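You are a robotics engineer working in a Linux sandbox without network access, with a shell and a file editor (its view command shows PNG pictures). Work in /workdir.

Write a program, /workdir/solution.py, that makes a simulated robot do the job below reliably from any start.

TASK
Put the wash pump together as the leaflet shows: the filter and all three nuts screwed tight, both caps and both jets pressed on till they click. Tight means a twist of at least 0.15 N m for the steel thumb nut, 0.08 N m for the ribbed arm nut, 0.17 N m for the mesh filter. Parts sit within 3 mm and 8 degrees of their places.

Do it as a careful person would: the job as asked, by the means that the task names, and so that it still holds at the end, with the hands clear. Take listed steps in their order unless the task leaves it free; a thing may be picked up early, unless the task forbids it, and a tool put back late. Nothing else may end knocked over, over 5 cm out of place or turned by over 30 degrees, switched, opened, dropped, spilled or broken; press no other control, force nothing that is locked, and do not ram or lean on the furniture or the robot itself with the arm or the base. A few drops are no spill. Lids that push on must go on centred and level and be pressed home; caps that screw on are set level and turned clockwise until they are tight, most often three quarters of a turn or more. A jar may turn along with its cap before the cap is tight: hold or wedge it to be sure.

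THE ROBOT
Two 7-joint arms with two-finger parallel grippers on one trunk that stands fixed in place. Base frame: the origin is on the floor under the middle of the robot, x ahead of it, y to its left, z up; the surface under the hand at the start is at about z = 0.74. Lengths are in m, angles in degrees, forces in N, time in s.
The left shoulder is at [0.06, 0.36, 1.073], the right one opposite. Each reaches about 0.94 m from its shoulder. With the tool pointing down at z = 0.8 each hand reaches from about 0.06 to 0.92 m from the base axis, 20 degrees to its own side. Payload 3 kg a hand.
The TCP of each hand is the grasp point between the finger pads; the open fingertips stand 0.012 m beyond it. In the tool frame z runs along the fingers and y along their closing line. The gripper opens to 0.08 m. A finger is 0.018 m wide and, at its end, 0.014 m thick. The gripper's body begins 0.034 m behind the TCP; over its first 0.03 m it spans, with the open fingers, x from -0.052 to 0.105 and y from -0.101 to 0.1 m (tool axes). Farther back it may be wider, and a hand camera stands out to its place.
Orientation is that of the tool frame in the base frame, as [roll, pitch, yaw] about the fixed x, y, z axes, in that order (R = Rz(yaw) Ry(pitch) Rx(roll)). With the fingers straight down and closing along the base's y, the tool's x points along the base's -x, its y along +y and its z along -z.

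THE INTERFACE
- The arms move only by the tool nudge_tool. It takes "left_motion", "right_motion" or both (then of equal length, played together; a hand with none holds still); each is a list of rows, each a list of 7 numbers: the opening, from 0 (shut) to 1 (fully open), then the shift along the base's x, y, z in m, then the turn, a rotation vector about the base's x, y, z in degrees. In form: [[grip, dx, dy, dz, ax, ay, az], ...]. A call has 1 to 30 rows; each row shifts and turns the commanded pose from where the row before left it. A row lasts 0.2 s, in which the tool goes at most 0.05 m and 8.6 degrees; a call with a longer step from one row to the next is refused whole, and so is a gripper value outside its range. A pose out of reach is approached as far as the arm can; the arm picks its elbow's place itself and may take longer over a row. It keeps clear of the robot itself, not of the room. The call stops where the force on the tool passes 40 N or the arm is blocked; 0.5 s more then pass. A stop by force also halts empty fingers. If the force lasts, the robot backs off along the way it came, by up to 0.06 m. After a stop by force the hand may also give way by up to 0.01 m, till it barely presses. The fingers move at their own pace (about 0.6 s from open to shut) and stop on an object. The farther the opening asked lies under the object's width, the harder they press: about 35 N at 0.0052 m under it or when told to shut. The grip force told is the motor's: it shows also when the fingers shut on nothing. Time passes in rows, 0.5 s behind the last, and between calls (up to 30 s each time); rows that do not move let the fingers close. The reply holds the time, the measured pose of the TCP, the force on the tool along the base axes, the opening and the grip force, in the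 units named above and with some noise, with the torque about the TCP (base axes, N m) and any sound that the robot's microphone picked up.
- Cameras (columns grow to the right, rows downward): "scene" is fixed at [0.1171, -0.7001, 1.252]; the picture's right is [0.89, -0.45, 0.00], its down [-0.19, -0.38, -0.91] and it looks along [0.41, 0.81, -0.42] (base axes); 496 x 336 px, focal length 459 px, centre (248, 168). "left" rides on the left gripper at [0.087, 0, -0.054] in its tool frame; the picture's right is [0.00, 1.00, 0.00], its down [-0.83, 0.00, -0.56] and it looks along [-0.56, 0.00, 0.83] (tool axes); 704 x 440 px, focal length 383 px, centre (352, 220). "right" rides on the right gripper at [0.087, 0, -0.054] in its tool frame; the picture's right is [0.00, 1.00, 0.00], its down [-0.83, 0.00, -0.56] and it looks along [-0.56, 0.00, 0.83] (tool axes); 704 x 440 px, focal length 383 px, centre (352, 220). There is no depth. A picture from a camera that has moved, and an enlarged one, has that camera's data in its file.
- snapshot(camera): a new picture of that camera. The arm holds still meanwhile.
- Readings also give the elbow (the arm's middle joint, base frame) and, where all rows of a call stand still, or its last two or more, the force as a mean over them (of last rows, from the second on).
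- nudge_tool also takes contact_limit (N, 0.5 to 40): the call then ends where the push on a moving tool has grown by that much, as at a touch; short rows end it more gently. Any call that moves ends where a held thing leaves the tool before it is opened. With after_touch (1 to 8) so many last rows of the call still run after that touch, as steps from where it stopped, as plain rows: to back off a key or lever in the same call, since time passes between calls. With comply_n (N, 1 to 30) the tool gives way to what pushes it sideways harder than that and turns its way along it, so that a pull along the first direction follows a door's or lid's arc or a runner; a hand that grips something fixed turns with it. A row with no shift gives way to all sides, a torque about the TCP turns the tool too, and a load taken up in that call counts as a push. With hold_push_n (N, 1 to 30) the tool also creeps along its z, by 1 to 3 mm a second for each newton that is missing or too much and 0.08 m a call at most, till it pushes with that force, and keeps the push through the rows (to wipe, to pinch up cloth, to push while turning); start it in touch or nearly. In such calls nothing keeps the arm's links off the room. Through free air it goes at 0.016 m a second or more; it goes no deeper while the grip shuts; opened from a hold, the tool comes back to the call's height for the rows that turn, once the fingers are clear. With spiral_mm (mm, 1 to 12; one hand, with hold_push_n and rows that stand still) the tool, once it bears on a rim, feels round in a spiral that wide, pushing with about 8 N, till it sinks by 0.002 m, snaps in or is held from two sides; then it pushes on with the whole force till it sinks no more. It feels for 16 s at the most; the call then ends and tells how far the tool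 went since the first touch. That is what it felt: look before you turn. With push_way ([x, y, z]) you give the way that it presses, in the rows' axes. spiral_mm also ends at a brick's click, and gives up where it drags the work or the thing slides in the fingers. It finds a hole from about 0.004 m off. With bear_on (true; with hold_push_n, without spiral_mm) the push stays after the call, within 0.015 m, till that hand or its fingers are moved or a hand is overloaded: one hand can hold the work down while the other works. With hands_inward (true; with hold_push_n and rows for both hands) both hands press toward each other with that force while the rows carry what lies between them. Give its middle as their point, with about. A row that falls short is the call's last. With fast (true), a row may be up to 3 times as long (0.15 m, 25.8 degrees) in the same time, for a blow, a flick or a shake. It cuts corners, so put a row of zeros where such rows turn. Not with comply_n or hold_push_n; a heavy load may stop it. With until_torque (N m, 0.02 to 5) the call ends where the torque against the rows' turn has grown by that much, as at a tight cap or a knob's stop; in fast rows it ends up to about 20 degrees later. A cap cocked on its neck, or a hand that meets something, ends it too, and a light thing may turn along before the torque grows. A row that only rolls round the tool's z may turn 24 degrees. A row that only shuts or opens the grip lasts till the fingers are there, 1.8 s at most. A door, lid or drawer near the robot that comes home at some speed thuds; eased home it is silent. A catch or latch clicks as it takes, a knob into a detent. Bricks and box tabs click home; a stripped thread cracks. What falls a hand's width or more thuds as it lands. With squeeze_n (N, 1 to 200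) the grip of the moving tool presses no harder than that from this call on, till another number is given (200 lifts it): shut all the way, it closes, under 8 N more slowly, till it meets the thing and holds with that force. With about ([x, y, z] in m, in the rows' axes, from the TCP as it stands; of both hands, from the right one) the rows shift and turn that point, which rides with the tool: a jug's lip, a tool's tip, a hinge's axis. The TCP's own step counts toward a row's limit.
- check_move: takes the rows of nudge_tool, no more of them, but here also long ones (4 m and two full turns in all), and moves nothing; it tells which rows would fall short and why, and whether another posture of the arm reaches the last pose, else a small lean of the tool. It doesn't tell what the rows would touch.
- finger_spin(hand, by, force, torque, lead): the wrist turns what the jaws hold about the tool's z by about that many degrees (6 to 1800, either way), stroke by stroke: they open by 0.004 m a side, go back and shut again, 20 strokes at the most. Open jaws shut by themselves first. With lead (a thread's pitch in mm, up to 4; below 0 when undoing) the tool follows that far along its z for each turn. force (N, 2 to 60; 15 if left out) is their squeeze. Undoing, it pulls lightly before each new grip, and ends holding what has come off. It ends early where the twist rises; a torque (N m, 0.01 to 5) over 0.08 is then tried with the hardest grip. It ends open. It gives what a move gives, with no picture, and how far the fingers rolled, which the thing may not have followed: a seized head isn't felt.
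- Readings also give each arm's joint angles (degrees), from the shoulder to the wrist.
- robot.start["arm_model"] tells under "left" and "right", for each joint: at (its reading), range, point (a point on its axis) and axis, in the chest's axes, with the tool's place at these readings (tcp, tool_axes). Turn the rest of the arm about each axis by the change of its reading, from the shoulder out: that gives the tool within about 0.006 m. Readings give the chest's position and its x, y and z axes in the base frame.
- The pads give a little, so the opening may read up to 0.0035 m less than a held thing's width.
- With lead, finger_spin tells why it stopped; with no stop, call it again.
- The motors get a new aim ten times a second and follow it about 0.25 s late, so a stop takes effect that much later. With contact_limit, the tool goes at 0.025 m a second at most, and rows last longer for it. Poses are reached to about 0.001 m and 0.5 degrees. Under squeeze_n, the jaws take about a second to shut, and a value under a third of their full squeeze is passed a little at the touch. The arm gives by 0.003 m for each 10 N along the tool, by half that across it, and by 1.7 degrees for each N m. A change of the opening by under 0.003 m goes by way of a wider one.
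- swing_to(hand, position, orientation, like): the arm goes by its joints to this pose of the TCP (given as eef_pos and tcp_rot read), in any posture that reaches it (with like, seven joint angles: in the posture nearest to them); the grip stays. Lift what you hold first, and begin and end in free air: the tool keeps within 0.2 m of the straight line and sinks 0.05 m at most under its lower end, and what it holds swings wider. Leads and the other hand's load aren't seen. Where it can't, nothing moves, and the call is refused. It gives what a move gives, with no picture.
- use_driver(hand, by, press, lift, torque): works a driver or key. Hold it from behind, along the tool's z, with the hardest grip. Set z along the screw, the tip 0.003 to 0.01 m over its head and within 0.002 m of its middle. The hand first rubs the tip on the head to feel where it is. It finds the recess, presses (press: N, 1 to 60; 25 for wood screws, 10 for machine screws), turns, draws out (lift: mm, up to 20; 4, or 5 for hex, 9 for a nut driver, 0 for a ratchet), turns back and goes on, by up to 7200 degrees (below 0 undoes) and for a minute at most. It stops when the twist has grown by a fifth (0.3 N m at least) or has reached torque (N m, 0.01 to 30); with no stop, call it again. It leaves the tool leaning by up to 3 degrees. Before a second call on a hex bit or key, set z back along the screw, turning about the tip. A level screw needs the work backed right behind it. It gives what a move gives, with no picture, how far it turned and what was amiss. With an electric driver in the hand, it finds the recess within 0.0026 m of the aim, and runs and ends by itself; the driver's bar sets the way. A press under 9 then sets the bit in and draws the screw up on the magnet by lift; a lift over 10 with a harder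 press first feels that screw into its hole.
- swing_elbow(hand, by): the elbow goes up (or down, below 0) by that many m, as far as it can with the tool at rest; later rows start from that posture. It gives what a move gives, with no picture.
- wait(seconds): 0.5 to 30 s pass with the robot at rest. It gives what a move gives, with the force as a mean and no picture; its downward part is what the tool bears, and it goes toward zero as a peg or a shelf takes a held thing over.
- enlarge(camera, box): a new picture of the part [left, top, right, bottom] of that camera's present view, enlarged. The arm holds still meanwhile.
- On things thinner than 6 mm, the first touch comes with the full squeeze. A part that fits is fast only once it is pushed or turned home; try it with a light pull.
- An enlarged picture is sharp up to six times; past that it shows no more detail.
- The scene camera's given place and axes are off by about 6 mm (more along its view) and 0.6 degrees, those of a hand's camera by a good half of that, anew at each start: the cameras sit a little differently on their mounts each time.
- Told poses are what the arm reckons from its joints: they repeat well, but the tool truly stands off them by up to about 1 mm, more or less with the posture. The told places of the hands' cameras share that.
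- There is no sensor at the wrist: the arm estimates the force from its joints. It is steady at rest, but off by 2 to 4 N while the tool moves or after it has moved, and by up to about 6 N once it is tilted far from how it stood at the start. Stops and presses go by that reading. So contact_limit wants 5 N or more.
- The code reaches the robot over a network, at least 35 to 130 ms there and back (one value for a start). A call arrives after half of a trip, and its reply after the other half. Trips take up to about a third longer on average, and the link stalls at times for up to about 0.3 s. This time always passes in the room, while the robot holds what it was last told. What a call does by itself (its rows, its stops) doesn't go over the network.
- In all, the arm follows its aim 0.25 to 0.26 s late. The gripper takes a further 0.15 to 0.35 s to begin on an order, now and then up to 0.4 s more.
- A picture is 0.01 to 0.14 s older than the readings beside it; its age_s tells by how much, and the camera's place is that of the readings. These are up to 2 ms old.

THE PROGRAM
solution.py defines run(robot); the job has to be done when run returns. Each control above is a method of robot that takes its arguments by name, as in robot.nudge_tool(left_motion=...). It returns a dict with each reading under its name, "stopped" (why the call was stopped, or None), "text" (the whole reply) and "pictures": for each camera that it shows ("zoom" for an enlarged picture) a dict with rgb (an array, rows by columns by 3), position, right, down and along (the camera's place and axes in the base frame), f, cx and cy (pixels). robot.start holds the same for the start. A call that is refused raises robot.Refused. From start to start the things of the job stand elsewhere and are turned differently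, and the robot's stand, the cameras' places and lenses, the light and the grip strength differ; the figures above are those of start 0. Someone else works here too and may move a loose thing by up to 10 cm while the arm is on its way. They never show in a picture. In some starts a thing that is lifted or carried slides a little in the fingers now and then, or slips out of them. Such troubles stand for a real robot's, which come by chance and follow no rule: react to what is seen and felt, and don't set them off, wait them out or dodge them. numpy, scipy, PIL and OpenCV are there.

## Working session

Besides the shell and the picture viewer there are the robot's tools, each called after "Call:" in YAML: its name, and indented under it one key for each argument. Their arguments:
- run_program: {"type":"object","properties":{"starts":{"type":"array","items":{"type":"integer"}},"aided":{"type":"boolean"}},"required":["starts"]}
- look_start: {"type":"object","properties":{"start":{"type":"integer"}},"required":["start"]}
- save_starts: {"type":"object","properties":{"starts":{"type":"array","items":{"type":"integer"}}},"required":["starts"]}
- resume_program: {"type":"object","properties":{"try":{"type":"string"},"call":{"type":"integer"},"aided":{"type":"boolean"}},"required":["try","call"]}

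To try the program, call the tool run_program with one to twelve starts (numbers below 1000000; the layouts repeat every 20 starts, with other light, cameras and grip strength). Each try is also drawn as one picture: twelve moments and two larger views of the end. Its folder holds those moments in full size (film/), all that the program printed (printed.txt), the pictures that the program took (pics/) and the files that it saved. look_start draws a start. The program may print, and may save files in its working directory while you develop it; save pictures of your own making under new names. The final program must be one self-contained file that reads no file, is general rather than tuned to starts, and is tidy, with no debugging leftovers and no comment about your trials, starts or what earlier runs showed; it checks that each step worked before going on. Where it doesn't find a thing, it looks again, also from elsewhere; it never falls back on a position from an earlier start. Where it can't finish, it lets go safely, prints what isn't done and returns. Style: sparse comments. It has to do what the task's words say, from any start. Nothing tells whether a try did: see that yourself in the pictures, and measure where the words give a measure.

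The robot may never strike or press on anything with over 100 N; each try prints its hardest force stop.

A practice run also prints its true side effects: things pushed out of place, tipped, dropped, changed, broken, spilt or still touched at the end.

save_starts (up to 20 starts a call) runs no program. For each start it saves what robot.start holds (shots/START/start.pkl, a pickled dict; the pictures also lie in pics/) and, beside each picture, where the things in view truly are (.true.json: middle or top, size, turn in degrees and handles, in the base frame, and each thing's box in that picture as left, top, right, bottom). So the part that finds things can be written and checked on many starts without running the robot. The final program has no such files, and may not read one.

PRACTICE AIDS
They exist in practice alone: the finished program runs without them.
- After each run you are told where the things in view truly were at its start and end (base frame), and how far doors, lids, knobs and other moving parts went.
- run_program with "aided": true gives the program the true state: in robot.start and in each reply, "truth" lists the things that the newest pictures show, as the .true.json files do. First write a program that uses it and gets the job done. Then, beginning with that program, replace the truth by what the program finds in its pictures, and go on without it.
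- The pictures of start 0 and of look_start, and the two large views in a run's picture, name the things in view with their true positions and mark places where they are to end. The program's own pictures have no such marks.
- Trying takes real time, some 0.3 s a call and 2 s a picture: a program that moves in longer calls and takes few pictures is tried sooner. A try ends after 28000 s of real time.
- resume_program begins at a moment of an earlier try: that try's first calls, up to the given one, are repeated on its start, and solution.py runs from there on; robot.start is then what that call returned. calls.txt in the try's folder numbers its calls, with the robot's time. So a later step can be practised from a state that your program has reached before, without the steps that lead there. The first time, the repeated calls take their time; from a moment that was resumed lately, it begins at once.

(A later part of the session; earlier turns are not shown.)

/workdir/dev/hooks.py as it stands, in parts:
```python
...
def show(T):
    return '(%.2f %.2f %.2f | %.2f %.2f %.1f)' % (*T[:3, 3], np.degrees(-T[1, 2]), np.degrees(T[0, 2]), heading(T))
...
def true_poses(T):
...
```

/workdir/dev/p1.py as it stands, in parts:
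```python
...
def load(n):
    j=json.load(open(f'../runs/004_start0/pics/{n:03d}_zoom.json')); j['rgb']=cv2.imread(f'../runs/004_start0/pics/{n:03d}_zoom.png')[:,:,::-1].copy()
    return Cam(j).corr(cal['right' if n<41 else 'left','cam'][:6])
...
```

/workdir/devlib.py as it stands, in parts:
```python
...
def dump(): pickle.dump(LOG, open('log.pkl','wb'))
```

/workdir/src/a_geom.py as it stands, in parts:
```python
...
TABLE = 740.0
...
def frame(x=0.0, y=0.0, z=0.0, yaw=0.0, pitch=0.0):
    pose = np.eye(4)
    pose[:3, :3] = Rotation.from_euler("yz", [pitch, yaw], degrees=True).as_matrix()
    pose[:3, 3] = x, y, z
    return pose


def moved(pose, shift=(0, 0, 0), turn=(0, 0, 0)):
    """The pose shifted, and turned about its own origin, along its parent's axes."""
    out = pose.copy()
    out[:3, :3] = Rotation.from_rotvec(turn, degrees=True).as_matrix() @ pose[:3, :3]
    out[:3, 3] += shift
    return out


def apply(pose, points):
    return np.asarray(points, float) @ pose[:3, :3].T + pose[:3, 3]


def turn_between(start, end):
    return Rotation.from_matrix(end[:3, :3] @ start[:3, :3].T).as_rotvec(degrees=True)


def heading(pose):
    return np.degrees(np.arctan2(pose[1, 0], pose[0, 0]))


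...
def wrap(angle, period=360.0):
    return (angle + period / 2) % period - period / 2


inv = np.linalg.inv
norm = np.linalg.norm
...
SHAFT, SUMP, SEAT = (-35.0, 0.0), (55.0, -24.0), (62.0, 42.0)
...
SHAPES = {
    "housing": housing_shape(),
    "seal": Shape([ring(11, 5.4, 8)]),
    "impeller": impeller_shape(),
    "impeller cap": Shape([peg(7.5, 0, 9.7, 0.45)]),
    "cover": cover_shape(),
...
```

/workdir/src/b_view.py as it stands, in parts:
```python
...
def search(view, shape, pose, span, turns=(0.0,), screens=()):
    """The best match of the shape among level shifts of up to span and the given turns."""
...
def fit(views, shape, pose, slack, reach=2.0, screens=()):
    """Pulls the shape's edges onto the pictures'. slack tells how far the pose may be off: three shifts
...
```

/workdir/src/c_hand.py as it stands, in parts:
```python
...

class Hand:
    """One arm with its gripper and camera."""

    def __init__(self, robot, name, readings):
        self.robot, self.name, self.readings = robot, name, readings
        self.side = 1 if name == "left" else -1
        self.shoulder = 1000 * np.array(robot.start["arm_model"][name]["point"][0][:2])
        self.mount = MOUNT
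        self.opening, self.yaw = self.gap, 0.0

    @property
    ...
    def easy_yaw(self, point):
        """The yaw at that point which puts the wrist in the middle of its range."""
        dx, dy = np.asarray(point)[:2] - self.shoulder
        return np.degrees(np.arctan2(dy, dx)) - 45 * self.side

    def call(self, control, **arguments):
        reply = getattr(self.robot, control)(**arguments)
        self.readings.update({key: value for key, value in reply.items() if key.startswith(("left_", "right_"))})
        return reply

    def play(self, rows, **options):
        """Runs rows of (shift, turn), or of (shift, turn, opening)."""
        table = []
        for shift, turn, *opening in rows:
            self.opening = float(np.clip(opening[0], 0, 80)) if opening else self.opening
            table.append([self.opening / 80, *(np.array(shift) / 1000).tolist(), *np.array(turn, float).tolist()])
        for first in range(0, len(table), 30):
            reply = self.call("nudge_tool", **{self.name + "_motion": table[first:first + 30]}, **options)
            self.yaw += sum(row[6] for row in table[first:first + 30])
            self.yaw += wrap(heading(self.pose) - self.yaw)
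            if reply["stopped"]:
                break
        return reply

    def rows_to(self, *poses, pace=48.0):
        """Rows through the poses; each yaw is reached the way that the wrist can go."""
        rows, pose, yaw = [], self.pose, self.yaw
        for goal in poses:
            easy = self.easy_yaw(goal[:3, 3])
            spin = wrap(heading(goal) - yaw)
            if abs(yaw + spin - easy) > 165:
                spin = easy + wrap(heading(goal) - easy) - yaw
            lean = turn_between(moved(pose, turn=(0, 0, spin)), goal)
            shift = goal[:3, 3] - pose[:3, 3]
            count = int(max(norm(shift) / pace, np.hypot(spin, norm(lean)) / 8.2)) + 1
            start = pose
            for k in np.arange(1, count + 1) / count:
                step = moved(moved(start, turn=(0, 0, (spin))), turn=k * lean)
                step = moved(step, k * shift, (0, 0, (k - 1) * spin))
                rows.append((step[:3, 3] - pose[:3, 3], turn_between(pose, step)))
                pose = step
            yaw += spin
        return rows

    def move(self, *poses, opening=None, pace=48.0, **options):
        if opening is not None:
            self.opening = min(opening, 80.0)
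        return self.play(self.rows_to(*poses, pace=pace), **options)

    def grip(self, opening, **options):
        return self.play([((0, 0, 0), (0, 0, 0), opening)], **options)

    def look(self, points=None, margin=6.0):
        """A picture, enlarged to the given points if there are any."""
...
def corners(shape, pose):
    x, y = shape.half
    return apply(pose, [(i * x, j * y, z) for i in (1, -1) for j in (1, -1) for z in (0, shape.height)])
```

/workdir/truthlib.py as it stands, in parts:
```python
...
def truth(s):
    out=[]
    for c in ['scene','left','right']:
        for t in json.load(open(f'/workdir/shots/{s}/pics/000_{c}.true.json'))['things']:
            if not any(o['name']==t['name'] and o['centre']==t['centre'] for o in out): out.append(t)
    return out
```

Call:
run_program:
  starts: [0]
  aided: true

```text
start 0: the program ran to its end; ended at 32 s after 19 calls; force stops 0; side effects: none; picture: runs/008_start0/film.png
truly, at the start (base frame, m): pump housing middle [0.512, 0.054, 0.764], turned -87.0 degrees; shaft seal middle [0.574, 0.256, 0.744], turned 44.0 degrees; pump impeller middle [0.638, 0.229, 0.75], turned -102.0 degrees; pump cover middle [0.446, 0.29, 0.778], turned -16.0 degrees; thrust ring middle [0.64, 0.317, 0.745], turned 58.0 degrees; spare spray arm middle [0.34, 0.072, 0.749], turned -59.0 degrees; drain valve middle [0.549, 0.182, 0.757], turned 37.0 degrees; coarse strainer middle [0.4, -0.098, 0.759], turned 111.0 degrees; impeller cap middle [0.528, 0.229, 0.745], turned -134.0 degrees; steel thumb nut middle [0.671, -0.217, 0.749], turned -160.0 degrees; steel thumb nut middle [0.624, -0.064, 0.749], turned -11.0 degrees; ribbed arm nut middle [0.402, -0.179, 0.748], turned 88.0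 degrees; spray jet middle [0.341, -0.16, 0.746], turned 159.0 degrees; spray jet middle [0.3, -0.062, 0.746], turned -144.0 degrees; valve cap middle [0.631, 0.095, 0.752], turned -177.0 degrees; mesh filter middle [0.491, -0.11, 0.763], turned -57.0 degrees
truly, at the end (base frame, m): pump housing middle [0.512, 0.054, 0.764], turned -87.0 degrees; shaft seal middle [0.574, 0.256, 0.744], turned 44.0 degrees; pump impeller middle [0.638, 0.229, 0.75], turned -102.0 degrees; pump cover middle [0.446, 0.29, 0.778], turned -16.0 degrees; thrust ring middle [0.64, 0.317, 0.745], turned 58.0 degrees; spare spray arm middle [0.34, 0.072, 0.749], turned -59.0 degrees; drain valve middle [0.549, 0.182, 0.757], turned 37.0 degrees; coarse strainer middle [0.4, -0.098, 0.759], turned 111.0 degrees; impeller cap middle [0.528, 0.229, 0.745], turned -134.0 degrees; steel thumb nut middle [0.671, -0.217, 0.749], turned -160.0 degrees; steel thumb nut middle [0.624, -0.064, 0.749], turned -11.0 degrees; ribbed arm nut middle [0.402, -0.179, 0.748], turned 88.0 degrees; spray jet middle [0.341, -0.16, 0.746], turned 159.0 degrees; spray jet middle [0.3, -0.062, 0.746], turned -144.0 degrees; valve cap middle [0.631, 0.095, 0.752], turned -177.0 degrees; mesh filter middle [0.491, -0.11, 0.763], turned -57.0 degrees
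right (505.20 50.54 743.25 | -0.49 -0.18 -86.8) 0.7170773152081563 1.1595708131790161 0.10891389846801758
right (505.80 55.04 741.55 | 0.19 -0.49 -86.5) 0.6962233169129721 1.1421289443969727 0.09842562675476074
right (502.51 56.12 743.16 | 0.30 -0.22 -86.7) 0.6855855855855856 1.2009491920471191 0.10550189018249512
right (499.27 55.24 742.56 | 0.58 0.10 -86.6) 0.7411032028469751 1.1652591228485107 0.1004033088684082
[-2.36  0.7  -1.71  0.39  0.3  -0.27  0.04 -0.5   0.53  0.08] (502.06 52.98 740.53 | -0.00 0.00 -86.9) [[ 1.  -2.   2.7 -0.6  0.4 -1.5]
 [-1.8  1.7  0.5  2.1 -1.2  0.4]
 [ 0.1 -0.2 -1.4 -1.5  1.2  0.7]
 [ 0.7  0.6 -1.7  1.7 -1.5  0.4]]
left (504.16 50.95 737.10 | 0.08 0.09 -86.6) 0.7955706984667802 0.6916730403900146 0.11582183837890625
left (499.96 48.94 736.52 | -0.22 0.20 -86.6) 0.6666666666666666 0.7798184156417847 0.12456679344177246
left (497.52 50.85 737.33 | -0.00 -0.11 -86.7) 0.7757520510483136 0.6931995749473572 0.11117887496948242
left (498.44 55.60 737.12 | 0.20 0.07 -86.7) 0.7508474576271187 0.651625394821167 0.11525774002075195
[-2.16  1.95  2.29  0.04 -0.02  0.66 -0.74 -0.58 -0.6   0.99] (501.28 52.90 739.40 | -0.00 0.00 -86.0) [[-1.   3.   0.4  1.6  1.   1.3]
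 [-0.7 -2.7  0.2  0.   0.2 -0.6]
 [-0.3 -1.5 -1.  -0.2 -0.5 -0.6]
 [ 1.9  1.3  0.3  1.9  1.  -0.2]]
```

```bash
cd /workdir; cat > dev/x2.py <<'E'

def run(robot):
    readings = dict(robot.start)
    H = {n: Hand(robot, n, readings) for n in ('left', 'right')}
    h = H['left']
    rng = np.random.default_rng(0)
    def e(p, g): return np.round(p[:3, 3] - g[:3, 3], 1), np.round(turn_between(g, p), 1)
    for k in (0, 1, 2, 0, 1, 2, 0, 1, 2):
        g = frame(500 + rng.uniform(-100, 100), 200 + rng.uniform(-100, 100), 920, rng.uniform(-60, 30))
        h.play(h.rows_to(g) + [((0, 0, 0), (0, 0, 0))] * k); p0 = h.pose
        h.call('wait', seconds=0.5)
        print(k, 'err', *e(p0, g), 'drift', *e(h.pose, p0))
        for z in (890, 880, 876, 873, 870, 860):
            g[2, 3] = z
            d = g[:3, 3] - h.position; w = turn_between(h.pose, g)
            if z < 890: d[:2] *= 0.6; w *= 0.6
            h.play([(d, w)])
            print('   ', z, *e(h.pose, g))
E
cat src/a_geom.py src/b_view.py src/c_hand.py dev/hooks.py dev/x2.py > solution.py
```

```text
(no output)
```

Call:
run_program:
  starts: [0]
  aided: true

```text
start 0: the program ran to its end; ended at 75 s after 72 calls; force stops 0; side effects: none; picture: runs/009_start0/film.png
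truly, at the start (base frame, m): pump housing middle [0.512, 0.054, 0.764], turned -87.0 degrees; shaft seal middle [0.574, 0.256, 0.744], turned 44.0 degrees; pump impeller middle [0.638, 0.229, 0.75], turned -102.0 degrees; pump cover middle [0.446, 0.29, 0.778], turned -16.0 degrees; thrust ring middle [0.64, 0.317, 0.745], turned 58.0 degrees; spare spray arm middle [0.34, 0.072, 0.749], turned -59.0 degrees; drain valve middle [0.549, 0.182, 0.757], turned 37.0 degrees; coarse strainer middle [0.4, -0.098, 0.759], turned 111.0 degrees; impeller cap middle [0.528, 0.229, 0.745], turned -134.0 degrees; steel thumb nut middle [0.671, -0.217, 0.749], turned -160.0 degrees; steel thumb nut middle [0.624, -0.064, 0.749], turned -11.0 degrees; ribbed arm nut middle [0.402, -0.179, 0.748], turned 88.0 degrees; spray jet middle [0.341, -0.16, 0.746], turned 159.0 degrees; spray jet middle [0.3, -0.062, 0.746], turned -144.0 degrees; valve cap middle [0.631, 0.095, 0.752], turned -177.0 degrees; mesh filter middle [0.491, -0.11, 0.763], turned -57.0 degrees
truly, at the end (base frame, m): pump housing middle [0.512, 0.054, 0.764], turned -87.0 degrees; shaft seal middle [0.574, 0.256, 0.744], turned 44.0 degrees; pump impeller middle [0.638, 0.229, 0.75], turned -102.0 degrees; pump cover middle [0.446, 0.29, 0.778], turned -16.0 degrees; thrust ring middle [0.64, 0.317, 0.745], turned 58.0 degrees; spare spray arm middle [0.34, 0.072, 0.749], turned -59.0 degrees; drain valve middle [0.549, 0.182, 0.757], turned 37.0 degrees; coarse strainer middle [0.4, -0.098, 0.759], turned 111.0 degrees; impeller cap middle [0.528, 0.229, 0.745], turned -134.0 degrees; steel thumb nut middle [0.671, -0.217, 0.749], turned -160.0 degrees; steel thumb nut middle [0.624, -0.064, 0.749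], turned -11.0 degrees; ribbed arm nut middle [0.402, -0.179, 0.748], turned 88.0 degrees; spray jet middle [0.341, -0.16, 0.746], turned 159.0 degrees; spray jet middle [0.3, -0.062, 0.746], turned -144.0 degrees; valve cap middle [0.631, 0.095, 0.752], turned -177.0 degrees; mesh filter middle [0.491, -0.11, 0.763], turned -57.0 degrees
890 [-0.2 -0.4  1. ] [ 0.  -0.1 -0.1]
    880 [ 0.3 -0.3 -1.1] [ 0.  -0.1 -0.1]
    876 [-0.2  0.8  0.5] [ 0.1  0.  -0.1]
    873 [0.6 0.  0.1] [ 0.  -0.1 -0.1]
    870 [-0.7 -0.5  0. ] [-0.4  0.2  0.4]
    860 [-0.6  0.1  0.4] [ 0.1 -0.1 -0.1]
2 err [ 0.3  0.  -0.6] [0.3 0.4 0.3] drift [0.  0.  0.1] [0. 0. 0.]
    890 [ 0.5 -0.4  0.6] [-0.  -0.1 -0.2]
    880 [-0.4  0.2 -0.5] [-0.  -0.1 -0.2]
    876 [0.6 0.  0.2] [-0.  -0.1  0.3]
    873 [ 0.3  0.  -0.5] [-0.  -0.1  0.3]
    870 [-0.4  0.4  0.2] [-0.  -0.1 -0.2]
    860 [-0.5  0.4  0.2] [-0.  -0.1 -0.2]
0 err [ 0.5 -0.9  0.4] [0.  0.4 0.1] drift [ 0.   0.2 -0.2] [0.  0.  0.1]
    890 [-0.6 -0.2  0.1] [-0.1 -0.2  0.2]
    880 [ 0.6 -0.1 -0.5] [-0.2 -0.2  0.3]
    876 [0.2 0.  0.4] [ 0.5  0.1 -0.3]
    873 [-0.   0.2 -0.2] [0.1 0.3 0.2]
    870 [-0.   0.1 -0.3] [-0.2 -0.1  0.2]
    860 [0.3 0.1 0.2] [-0.2 -0.1 -0.3]
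1 err [-0.9  0.1 -0.3] [0.1 0.1 0.2] drift [0.  0.1 0.2] [ 0.   0.  -0.1]
    890 [ 0.  -0.5 -0.6] [0.1 0.1 0.1]
    880 [ 0.2 -0.5 -0.1] [0.1 0.1 0.1]
    876 [-0.3  0.9  0.4] [0.1 0.1 0.1]
    873 [ 0.3 -0.  -0.4] [-0.2 -0.3 -0.4]
    870 [-0.2 -0.1  0.5] [-0.1 -0.2 -0.2]
    860 [ 0.  -0.2 -0.1] [0.2 0.2 0.3]
2 err [-0.6  0.1 -0.1] [-0.4 -0.1 -0. ] drift [ 0.1 -0.1  0. ] [ 0.   0.1 -0.1]
    890 [ 0.3 -0.2 -0.3] [ 0.3  0.1 -0.1]
    880 [ 0.1 -0.   0.2] [ 0.1 -0.1 -0.1]
    876 [ 0.2 -0.  -0.1] [ 0.1 -0.2 -0. ]
    873 [ 0.2 -0.1  0.4] [ 0.1 -0.2 -0. ]
    870 [ 0.1  0.2 -0.2] [-0.   0.3  0.3]
    860 [-0.2 -0.1  0.3] [-0.   0.3  0.3]
0 err [ 0.2  0.1 -0.4] [ 0.1 -0.1 -0.1] drift [-0.3 -0.1  0.7] [-0.1 -0.1 -0.3]
    890 [ 0.6 -0.3  0.1] [-0.  -0.1  0.1]
    880 [-0.3 -0.  -0.3] [-0.  -0.1  0.1]
    876 [-0.4 -0.   0. ] [-0.  -0.1  0.1]
    873 [ 0.5 -0.  -0.2] [-0.2  0.3  0.1]
    870 [ 0.4 -0.   0. ] [-0.2  0.3  0.1]
    860 [ 0.5 -0.2  0. ] [0.3 0.1 0.1]
1 err [-0.6  0.7  0.3] [-0.2  0.  -0. ] drift [ 0.  -0.1  0. ] [ 0.   0.1 -0.1]
    890 [-0.2 -0.8  0.2] [ 0.3 -0.1  0.4]
    880 [-0.3  0.5  0.2] [ 0.3 -0.2 -0.1]
    876 [ 1.2 -0.1 -0.4] [-0.2  0.  -0.2]
    873 [-0.3  0.4 -0.2] [-0.2  0.   0.4]
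    870 [-0.3  0.4  0.2] [ 0.2 -0.1 -0.1]
    860 [-0.3 -0.2 -0.2] [ 0.1 -0.1 -0. ]
2 err [ 0.2 -0.2 -0.1] [-0.2 -0.2  0.2] drift [0. 0. 0.] [ 0.  -0.1  0. ]
    890 [-0.4  0.4 -0.5] [0.1 0.3 0.2]
    880 [0.  0.2 1. ] [0.  0.1 0.2]
    876 [ 0.9 -0.2 -0.4] [ 0.   0.1 -0.3]
    873 [-0.2  0.1  0.1] [-0.1 -0.2  0.1]
    870 [ 0.1 -0.  -0.4] [-0.1 -0.2  0.1]
    860 [-0.4 -0.4  0.3] [0.2 0.3 0.1]
```

```bash
cd /workdir; head -20 runs/009_start0/printed.txt
```

```text
0 err [-0.4  0.2  0.5] [-0.1  0.2  0. ] drift [0. 0. 0.] [0. 0. 0.]
    890 [ 0.5 -0.5 -0.5] [ 0.2 -0.2  0. ]
    880 [-0.4  0.1 -0.5] [ 0.  -0.2  0.1]
    876 [ 0.3 -0.3  0.5] [ 0.1 -0.2  0.1]
    873 [-0.4  0.4 -0.3] [-0.2  0.5  0.1]
    870 [0.4 0.2 0.3] [ 0.  -0.  -0.3]
    860 [ 0.4 -0.2 -0.1] [ 0.  -0.  -0.3]
1 err [-0.2  0.  -0.7] [ 0.  -0.1  0.5] drift [ 0.1 -0.1  0.1] [-0.  -0.  -0.1]
    890 [-0.2 -0.4  1. ] [ 0.  -0.1 -0.1]
    880 [ 0.3 -0.3 -1.1] [ 0.  -0.1 -0.1]
    876 [-0.2  0.8  0.5] [ 0.1  0.  -0.1]
    873 [0.6 0.  0.1] [ 0.  -0.1 -0.1]
    870 [-0.7 -0.5  0. ] [-0.4  0.2  0.4]
    860 [-0.6  0.1  0.4] [ 0.1 -0.1 -0.1]
2 err [ 0.3  0.  -0.6] [0.3 0.4 0.3] drift [0.  0.  0.1] [0. 0. 0.]
    890 [ 0.5 -0.4  0.6] [-0.  -0.1 -0.2]
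    880 [-0.4  0.2 -0.5] [-0.  -0.1 -0.2]
    876 [0.6 0.  0.2] [-0.  -0.1  0.3]
    873 [ 0.3  0.  -0.5] [-0.  -0.1  0.3]
    870 [-0.4  0.4  0.2] [-0.  -0.1 -0.2]
```

```bash
cd /workdir
python3 - <<'E'
s=open('src/c_hand.py').read()
s=s.replace("""        self.opening, self.yaw = self.gap, 0.0
""","""        self.opening, self.yaw, self.aim = self.gap, 0.0, self.pose
""")
s=s.replace("""            reply = self.call("nudge_tool", **{self.name + "_motion": table[first:first + 30]}, **options)
            self.yaw += sum(row[6] for row in table[first:first + 30])
            self.yaw += wrap(heading(self.pose) - self.yaw)
            if reply["stopped"]:
                break
        return reply
""","""            reply = self.call("nudge_tool", **{self.name + "_motion": table[first:first + 30]}, **options)
            for shift, turn, *_ in rows[first:first + 30]:
                self.aim = moved(self.aim, shift, turn)
            self.follow(reply["stopped"] or options.keys() & {"hold_push_n", "comply_n"})
            if reply["stopped"]:
                break
        return reply

    def follow(self, anew):
        \"\"\"Keeps track of the commanded pose: sticking joints scatter the measured one around it.\"\"\"
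        pose = self.pose
        shift, turn = pose[:3, 3] - self.aim[:3, 3], turn_between(self.aim, pose)
        gain = 1.0 if anew or norm(shift) > 2.5 or norm(turn) > 2 else 0.2
        self.aim = moved(self.aim, gain * shift, gain * turn)
        wrist = self.readings[self.name + "_joint angles"][6]
        guess = self.easy_yaw(pose[:3, 3]) + self.side * (wrist + 45)
        self.yaw = guess + wrap(heading(pose) - guess)
""")
s=s.replace("rows, pose, yaw = [], self.pose, self.yaw","rows, pose, yaw = [], self.aim, self.yaw")
s=s.replace("""                step = moved(moved(start, turn=(0, 0, (spin))), turn=k * lean)
""","""                step = moved(moved(start, turn=(0, 0, spin)), turn=k * lean)
""")
s=s.replace("""        return self.play(self.rows_to(*poses, pace=pace), **options)
""","""        return self.play(self.rows_to(*poses, pace=pace) + [REST] * (not options), **options)
""")
s=s.replace("""class Hand:""","""REST = ((0, 0, 0), (0, 0, 0))


class Hand:""")
s=s.replace("[((0, 0, 0), (0, 0, 0), opening)]","[(*REST, opening)]")
open('src/c_hand.py','w').write(s)
E
cat > dev/proto.py <<'E'

GRASP = {  # TCP height over the foot, width, squeeze
 'seal': (14.5, 22, 6), 'impeller': (22.5, 16, 15), 'impeller cap': (14.5, 15, 20), 'cover': (54, 18, 25), 'thumb nut': (23.5, 23.7, 15), 'valve': (34, 10, 15),
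 'valve cap': (22, 31, 25), 'filter': (45, 52, 20), 'strainer': (38.5, 16, 15), 'thrust ring': (14.5, 30, 15), 'spray arm': (15, 34, 25), 'arm nut': (17, 29.4, 15), 'jet': (15, 16, 20)}
def brief(h, r):
    extra = [l for l in r['text'].split('\n') if not l.startswith(('left_', 'right_', 'chest', 'clock')) and 'joints allow' not in l]
    return 't%.1f %s gap %.1f gf %.0f F%s T%s stop=%s %s' % (r['clock'], show(h.pose), h.gap, r[h.name + '_grip_force'], r[h.name + '_ft_force'], r[h.name + '_ft_torque'], r['stopped'], extra)
class Proto:
    def __init__(s, robot, state=None):
        s.robot = robot; s.readings = dict(robot.start)
        if 'arm_model' not in robot.start: robot.start['arm_model'] = pickle.load(open('/workdir/shots/0/start.pkl', 'rb'))['arm_model']
        s.H = {n: Hand(robot, n, s.readings) for n in ('left', 'right')}
        cal = pickle.load(open('/workdir/dev/cal0.pkl', 'rb'))
        for n, h in s.H.items(): h.mount = cal[n][0]; h.follow(True)
        s.housing = cal['right'][1]; s.fitted = []; s.held = None
        import sys; sys.path.insert(0, '/workdir'); import truthlib
        s.loose = true_poses(truthlib.truth(0))
        if state:
            s.housing, s.fitted, s.held = pickle.load(open(state, 'rb'))
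    def save(s, f): pickle.dump((s.housing, s.fitted, s.held), open(f, 'wb'))
    def park(s, h):
        p = h.aim.copy(); p[2, 3] = TABLE + 190
        h.move(p, frame(380, 480 * h.side, TABLE + 230))
    def go(s, h, goal, **kw):
        a = h.aim.copy(); a[2, 3] = max(a[2, 3], TABLE + 180); b = goal.copy(); b[2, 3] = TABLE + 180
        return h.move(a, b, goal, **kw)
    def pick(s, h, name, yaw, k=0, rel=False):
        shape = SHAPES[name]; pose = [p for n, p in s.loose if n == name][k]; z, w, sq = GRASP[name]
        if rel: yaw += heading(pose)
        s.go(h, frame(*pose[:2, 3], TABLE + shape.height + 50, yaw), opening=w + 16)
        v = h.look(corners(shape, pose), 12)
        pose = search(v, shape, pose, 8)
        pose, q = fit([v], shape, pose, (5, 5, .4, .05, .05, 3 if shape.period else 0))
        print(name, 'on table', show(pose), '%.2f' % q)
        g = frame(*pose[:2, 3], pose[2, 3] + z, yaw)
        h.move(moved(g, (0, 0, 15)), g); print('  down', brief(h, h.readings | {'text': '', 'stopped': None}))
        r = h.grip(0, squeeze_n=sq); print('  shut', brief(h, r))
        held = inv(h.pose) @ pose; held[1, 3] = 0
        h.move(moved(g, (0, 0, 60)))
        s.held = (name, held); s.inhand(h)
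    def inhand(s, h, v=None):
        name, held = s.held; shape = SHAPES[name]
        v = v or h.look(corners(shape, h.pose @ held), 4)
        pose, q = fit([v], shape, v.tool @ held, (.7, .7, .7, 1, 1, 2 if shape.period else 0), 1.5)
        print('  in hand', show(held), '->', show(inv(v.tool) @ pose), '%.2f gap %.1f' % (q, h.gap))
        s.held = (name, inv(v.tool) @ pose)
    def screens(s, h):
        return [(SHAPES[n], s.housing @ p) for n, p in s.fitted] + ([(SHAPES[s.held[0]], h.pose @ s.held[1])] if s.held else [])
    def see_housing(s, h):
        v = h.look()
        p = search(v, SHAPES['housing'], s.housing, 5, screens=s.screens(h))
        s.housing, q = fit([v], SHAPES['housing'], p, (3, 3, 1, .15, .15, 1), screens=s.screens(h))
        print('  housing', show(s.housing), '%.2f' % q); return v
    def goal(s, at, z, yaw):
        """hand pose putting the held part's foot at at,z (housing frame); yaw = hand yaw"""
        name, held = s.held; shape = SHAPES[name]
        py = yaw + heading(held)
        if shape.period: py += wrap(heading(s.housing) - py, shape.period)
        return frame(*apply(s.housing, (*at, z)), py) @ inv(held)
    def over(s, h, at, entry, yaw):
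        s.go(h, s.goal(at, entry + 22, yaw)); s.see_housing(h); s.inhand(h)
        h.move(s.goal(at, entry + 3, yaw)); print('  over', s.foot(h))
    def foot(s, h): return show(inv(s.housing) @ h.pose @ s.held[1])
    def lower(s, h, at, z, yaw, limit=6):
        r = h.move(s.goal(at, z, yaw), pace=5, contact_limit=limit); print('  lower', s.foot(h), brief(h, r)); return r
    def push(s, h, n, rows=5, **kw):
        r = h.play([REST] * rows, hold_push_n=n, **kw); print('  push', n, s.foot(h), brief(h, r)); return r
    def release(s, h, at, z, by=5, up=50):
        r = h.grip(max(h.gap, GRASP[s.held[0]][1]) + by); print('  open', brief(h, r))
        name = s.held[0]; shape = SHAPES[name]
        pose = frame(*apply(s.housing, (*at, z)), heading(h.pose @ s.held[1])); s.held = None
        h.move(moved(h.aim, (0, 0, up)))
        v = h.look(corners(shape, pose), 15)
        pose, q = fit([v], shape, pose, (.3, .3, 3, 1, 1, 2 if shape.period else 0), 2, s.screens(h) + [(SHAPES['housing'], s.housing)])
        print('  left at', show(inv(s.housing) @ pose), '%.2f' % q)
        s.fitted.append((name, inv(s.housing) @ pose))
E
cat > dev/x3.py <<'E'

def run(robot):
    s = Proto(robot); L, R = s.H['left'], s.H['right']
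    s.park(R)
    s.pick(L, 'seal', 0); s.over(L, SHAFT, 46, 0); s.lower(L, SHAFT, 10, 0); s.release(L, SHAFT, 12, 3.5)
    s.pick(L, 'impeller', 90, rel=True); s.over(L, SHAFT, 46, 0); s.lower(L, SHAFT, 16, 0); s.release(L, SHAFT, 20)
    s.pick(L, 'impeller cap', 0); s.over(L, SHAFT, 46, 0); s.lower(L, SHAFT, 36, 0)
    for n in (8, 14, 20, 28): s.push(L, n)
    s.release(L, SHAFT, 40)
    s.pick(L, 'cover', 0, rel=True); s.over(L, SHAFT, 50, -87); s.lower(L, SHAFT, 26, -87); s.release(L, SHAFT, 30)
    s.park(L); s.save('/workdir/dev/st1.pkl')
E
cat src/a_geom.py src/b_view.py src/c_hand.py dev/hooks.py dev/proto.py dev/x3.py > solution.py
```

```text
(no output)
```

Call:
run_program:
  starts: [0]
  aided: true

```text
start 0: the program ran to its end; ended at 83 s after 62 calls; force stops 0; side effects: none; picture: runs/010_start0/film.png
truly, at the start (base frame, m): pump housing middle [0.512, 0.054, 0.764], turned -87.0 degrees; shaft seal middle [0.574, 0.256, 0.744], turned 44.0 degrees; pump impeller middle [0.638, 0.229, 0.75], turned -102.0 degrees; pump cover middle [0.446, 0.29, 0.778], turned -16.0 degrees; thrust ring middle [0.64, 0.317, 0.745], turned 58.0 degrees; spare spray arm middle [0.34, 0.072, 0.749], turned -59.0 degrees; drain valve middle [0.549, 0.182, 0.757], turned 37.0 degrees; coarse strainer middle [0.4, -0.098, 0.759], turned 111.0 degrees; impeller cap middle [0.528, 0.229, 0.745], turned -134.0 degrees; steel thumb nut middle [0.671, -0.217, 0.749], turned -160.0 degrees; steel thumb nut middle [0.624, -0.064, 0.749], turned -11.0 degrees; ribbed arm nut middle [0.402, -0.179, 0.748], turned 88.0 degrees; spray jet middle [0.341, -0.16, 0.746], turned 159.0 degrees; spray jet middle [0.3, -0.062, 0.746], turned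 -144.0 degrees; valve cap middle [0.631, 0.095, 0.752], turned -177.0 degrees; mesh filter middle [0.491, -0.11, 0.763], turned -57.0 degrees
truly, at the end (base frame, m): pump housing middle [0.511, 0.054, 0.764], turned -86.0 degrees; pump impeller middle [0.499, 0.088, 0.77], turned -87.0 degrees; pump cover middle [0.413, 0.233, 0.778], turned -14.0 degrees; thrust ring middle [0.64, 0.317, 0.745], turned 58.0 degrees; spare spray arm middle [0.34, 0.072, 0.749], turned -59.0 degrees; drain valve middle [0.549, 0.182, 0.757], turned 37.0 degrees; coarse strainer middle [0.4, -0.098, 0.759], turned 111.0 degrees; impeller cap middle [0.499, 0.088, 0.787], turned -134.0 degrees; steel thumb nut middle [0.671, -0.217, 0.749], turned -160.0 degrees; steel thumb nut middle [0.624, -0.064, 0.749], turned -11.0 degrees; ribbed arm nut middle [0.402, -0.179, 0.748], turned 88.0 degrees; spray jet middle [0.341, -0.16, 0.746], turned 159.0 degrees; spray jet middle [0.3, -0.062, 0.746], turned -144.0 degrees; valve cap middle [0.631, 0.095, 0.752], turned -177.0 degrees; mesh filter middle [0.491, -0.11, 0.763], turned -57.0 degrees; knurled bonnet nut middle [0.425, 0.475, 0.747], turned -90.0 degrees
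 0.80 gap 14.2
  housing (501.65 52.86 739.22 | -0.08 0.14 -86.0) 0.81
  in hand (0.99 -0.54 -15.67 | -0.50 3.33 -134.0) -> (1.30 -0.53 -15.91 | -0.87 3.25 -133.9) 0.77 gap 14.2
  over (-34.57 -0.15 49.11 | 0.19 0.10 -48.1)
  lower (-34.83 0.70 39.61 | 0.19 0.10 -48.1) t50.9 (497.80 88.00 794.60 | 0.89 -3.30 -0.1) gap 14.2 gf 20 F[1.7, -0.3, -2.8] T[0.05, -0.27, 0.06] stop=stopped in row 3 (left hand): the force on the tool changed by as much as was asked; the commanded pose now lies on the row's line, as far along as the tool got ['heard: snap', "stopped in row 3 (left hand): the force on the tool changed by as much as was asked; the commanded pose now lies on the row's line, as far along as the tool got"]
  push 8 (-34.67 1.14 39.52 | 0.38 -0.01 -48.1) t52.5 (498.20 87.90 794.50 | 0.79 -3.50 -0.1) gap 14.2 gf 19 F[-0.3, 1.5, 7.9] T[-0.01, -0.32, 0.07] stop=None []
  push 14 (-34.66 1.37 39.22 | 0.48 -0.02 -48.1) t54.1 (498.40 87.90 794.20 | 0.79 -3.60 -0.1) gap 14.2 gf 20 F[-2.5, 3.4, 13.6] T[-0.11, -0.31, 0.1] stop=None []
  push 20 (-34.61 1.77 37.12 | 0.47 -0.12 -48.0) t55.7 (498.80 87.90 792.10 | 0.70 -3.60 -0.0) gap 14.3 gf 20 F[-2.1, 3.5, 16.6] T[-0.11, -0.15, 0.16] stop=None []
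  push 28 (-34.60 1.87 36.83 | 0.47 -0.12 -48.1) t57.4 (498.90 87.90 791.80 | 0.69 -3.60 -0.1) gap 14.3 gf 20 F[-5.4, 6.2, 27.5] T[-0.09, -0.09, 0.12] stop=None []
  open t59.4 (499.50 87.40 791.40 | 0.79 -3.50 -0.1) gap 20.2 gf 0 F[-0.4, 0.8, 1.7] T[0.07, -0.15, -0.04] stop=None ['heard: pop']
  left at (-34.85 0.17 40.94 | 0.53 -0.24 -48.1) 0.84
cover on table (439.32 283.76 740.05 | -0.00 -0.00 -15.0) 0.04
  down t0.0 (439.60 284.30 794.20 | -0.32 -0.01 -16.2) gap 34.2 gf 0 F[0.9, 1.8, 2.2] T[-0.07, -0.16, 0.0] stop=None ['']
  shut t68.7 (439.40 284.00 794.20 | 0.14 -0.25 -16.2) gap 0.0 gf 27 F[1.2, 2.1, -0.1] T[-0.04, -0.08, -0.1] stop=None []
  in hand (-0.20 0.00 -54.15 | -0.20 0.20 1.2) -> (-0.07 0.04 -53.77 | -0.33 0.32 0.1) 0.09 gap 0.0
  housing (500.88 53.37 739.19 | 0.02 0.12 -85.9) 0.76
  in hand (-0.07 0.04 -53.77 | -0.33 0.32 0.1) -> (0.10 0.06 -54.31 | -1.32 1.15 -1.7) 0.09 gap 0.0
  over (-35.45 -0.68 53.00 | -0.11 0.12 -0.4)
  lower (-35.31 -0.33 26.30 | -0.11 0.12 -0.4) t76.8 (496.90 89.50 819.80 | -0.89 -1.19 -84.6) gap 0.0 gf 28 F[0.3, 0.9, 0.7] T[-0.02, 0.01, 0.14] stop=None []
  open t78.0 (497.00 89.50 819.60 | -0.88 -1.20 -84.1) gap 23.0 gf 0 F[-0.3, 0.8, -0.2] T[-0.03, -0.15, 0.14] stop=None []
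  left at (-34.97 -0.10 28.95 | -0.14 0.39 1.1) 0.15
```

```bash
cd /workdir; ls; ls src dev runs
```

```text
__pycache__
dev
devlib.py
mont.py
pics
runs
shots
solution.py
src
start0
truthlib.py
dev:
cal0.pkl
g1.py
g2.py
g3.py
h1.pkl
h1.py
h2.pkl
h2.py
h3.pkl
h3.py
hooks.py
meas.py
p1.py
proto.py
shapes.py
st1.pkl
x1.py
x2.py
x3.py

runs:
002_start0
003_start0
004_start0
005_start0
006_start0
007_start0
008_start0
009_start0
010_start0

src:
a_geom.py
b_view.py
c_hand.py
```

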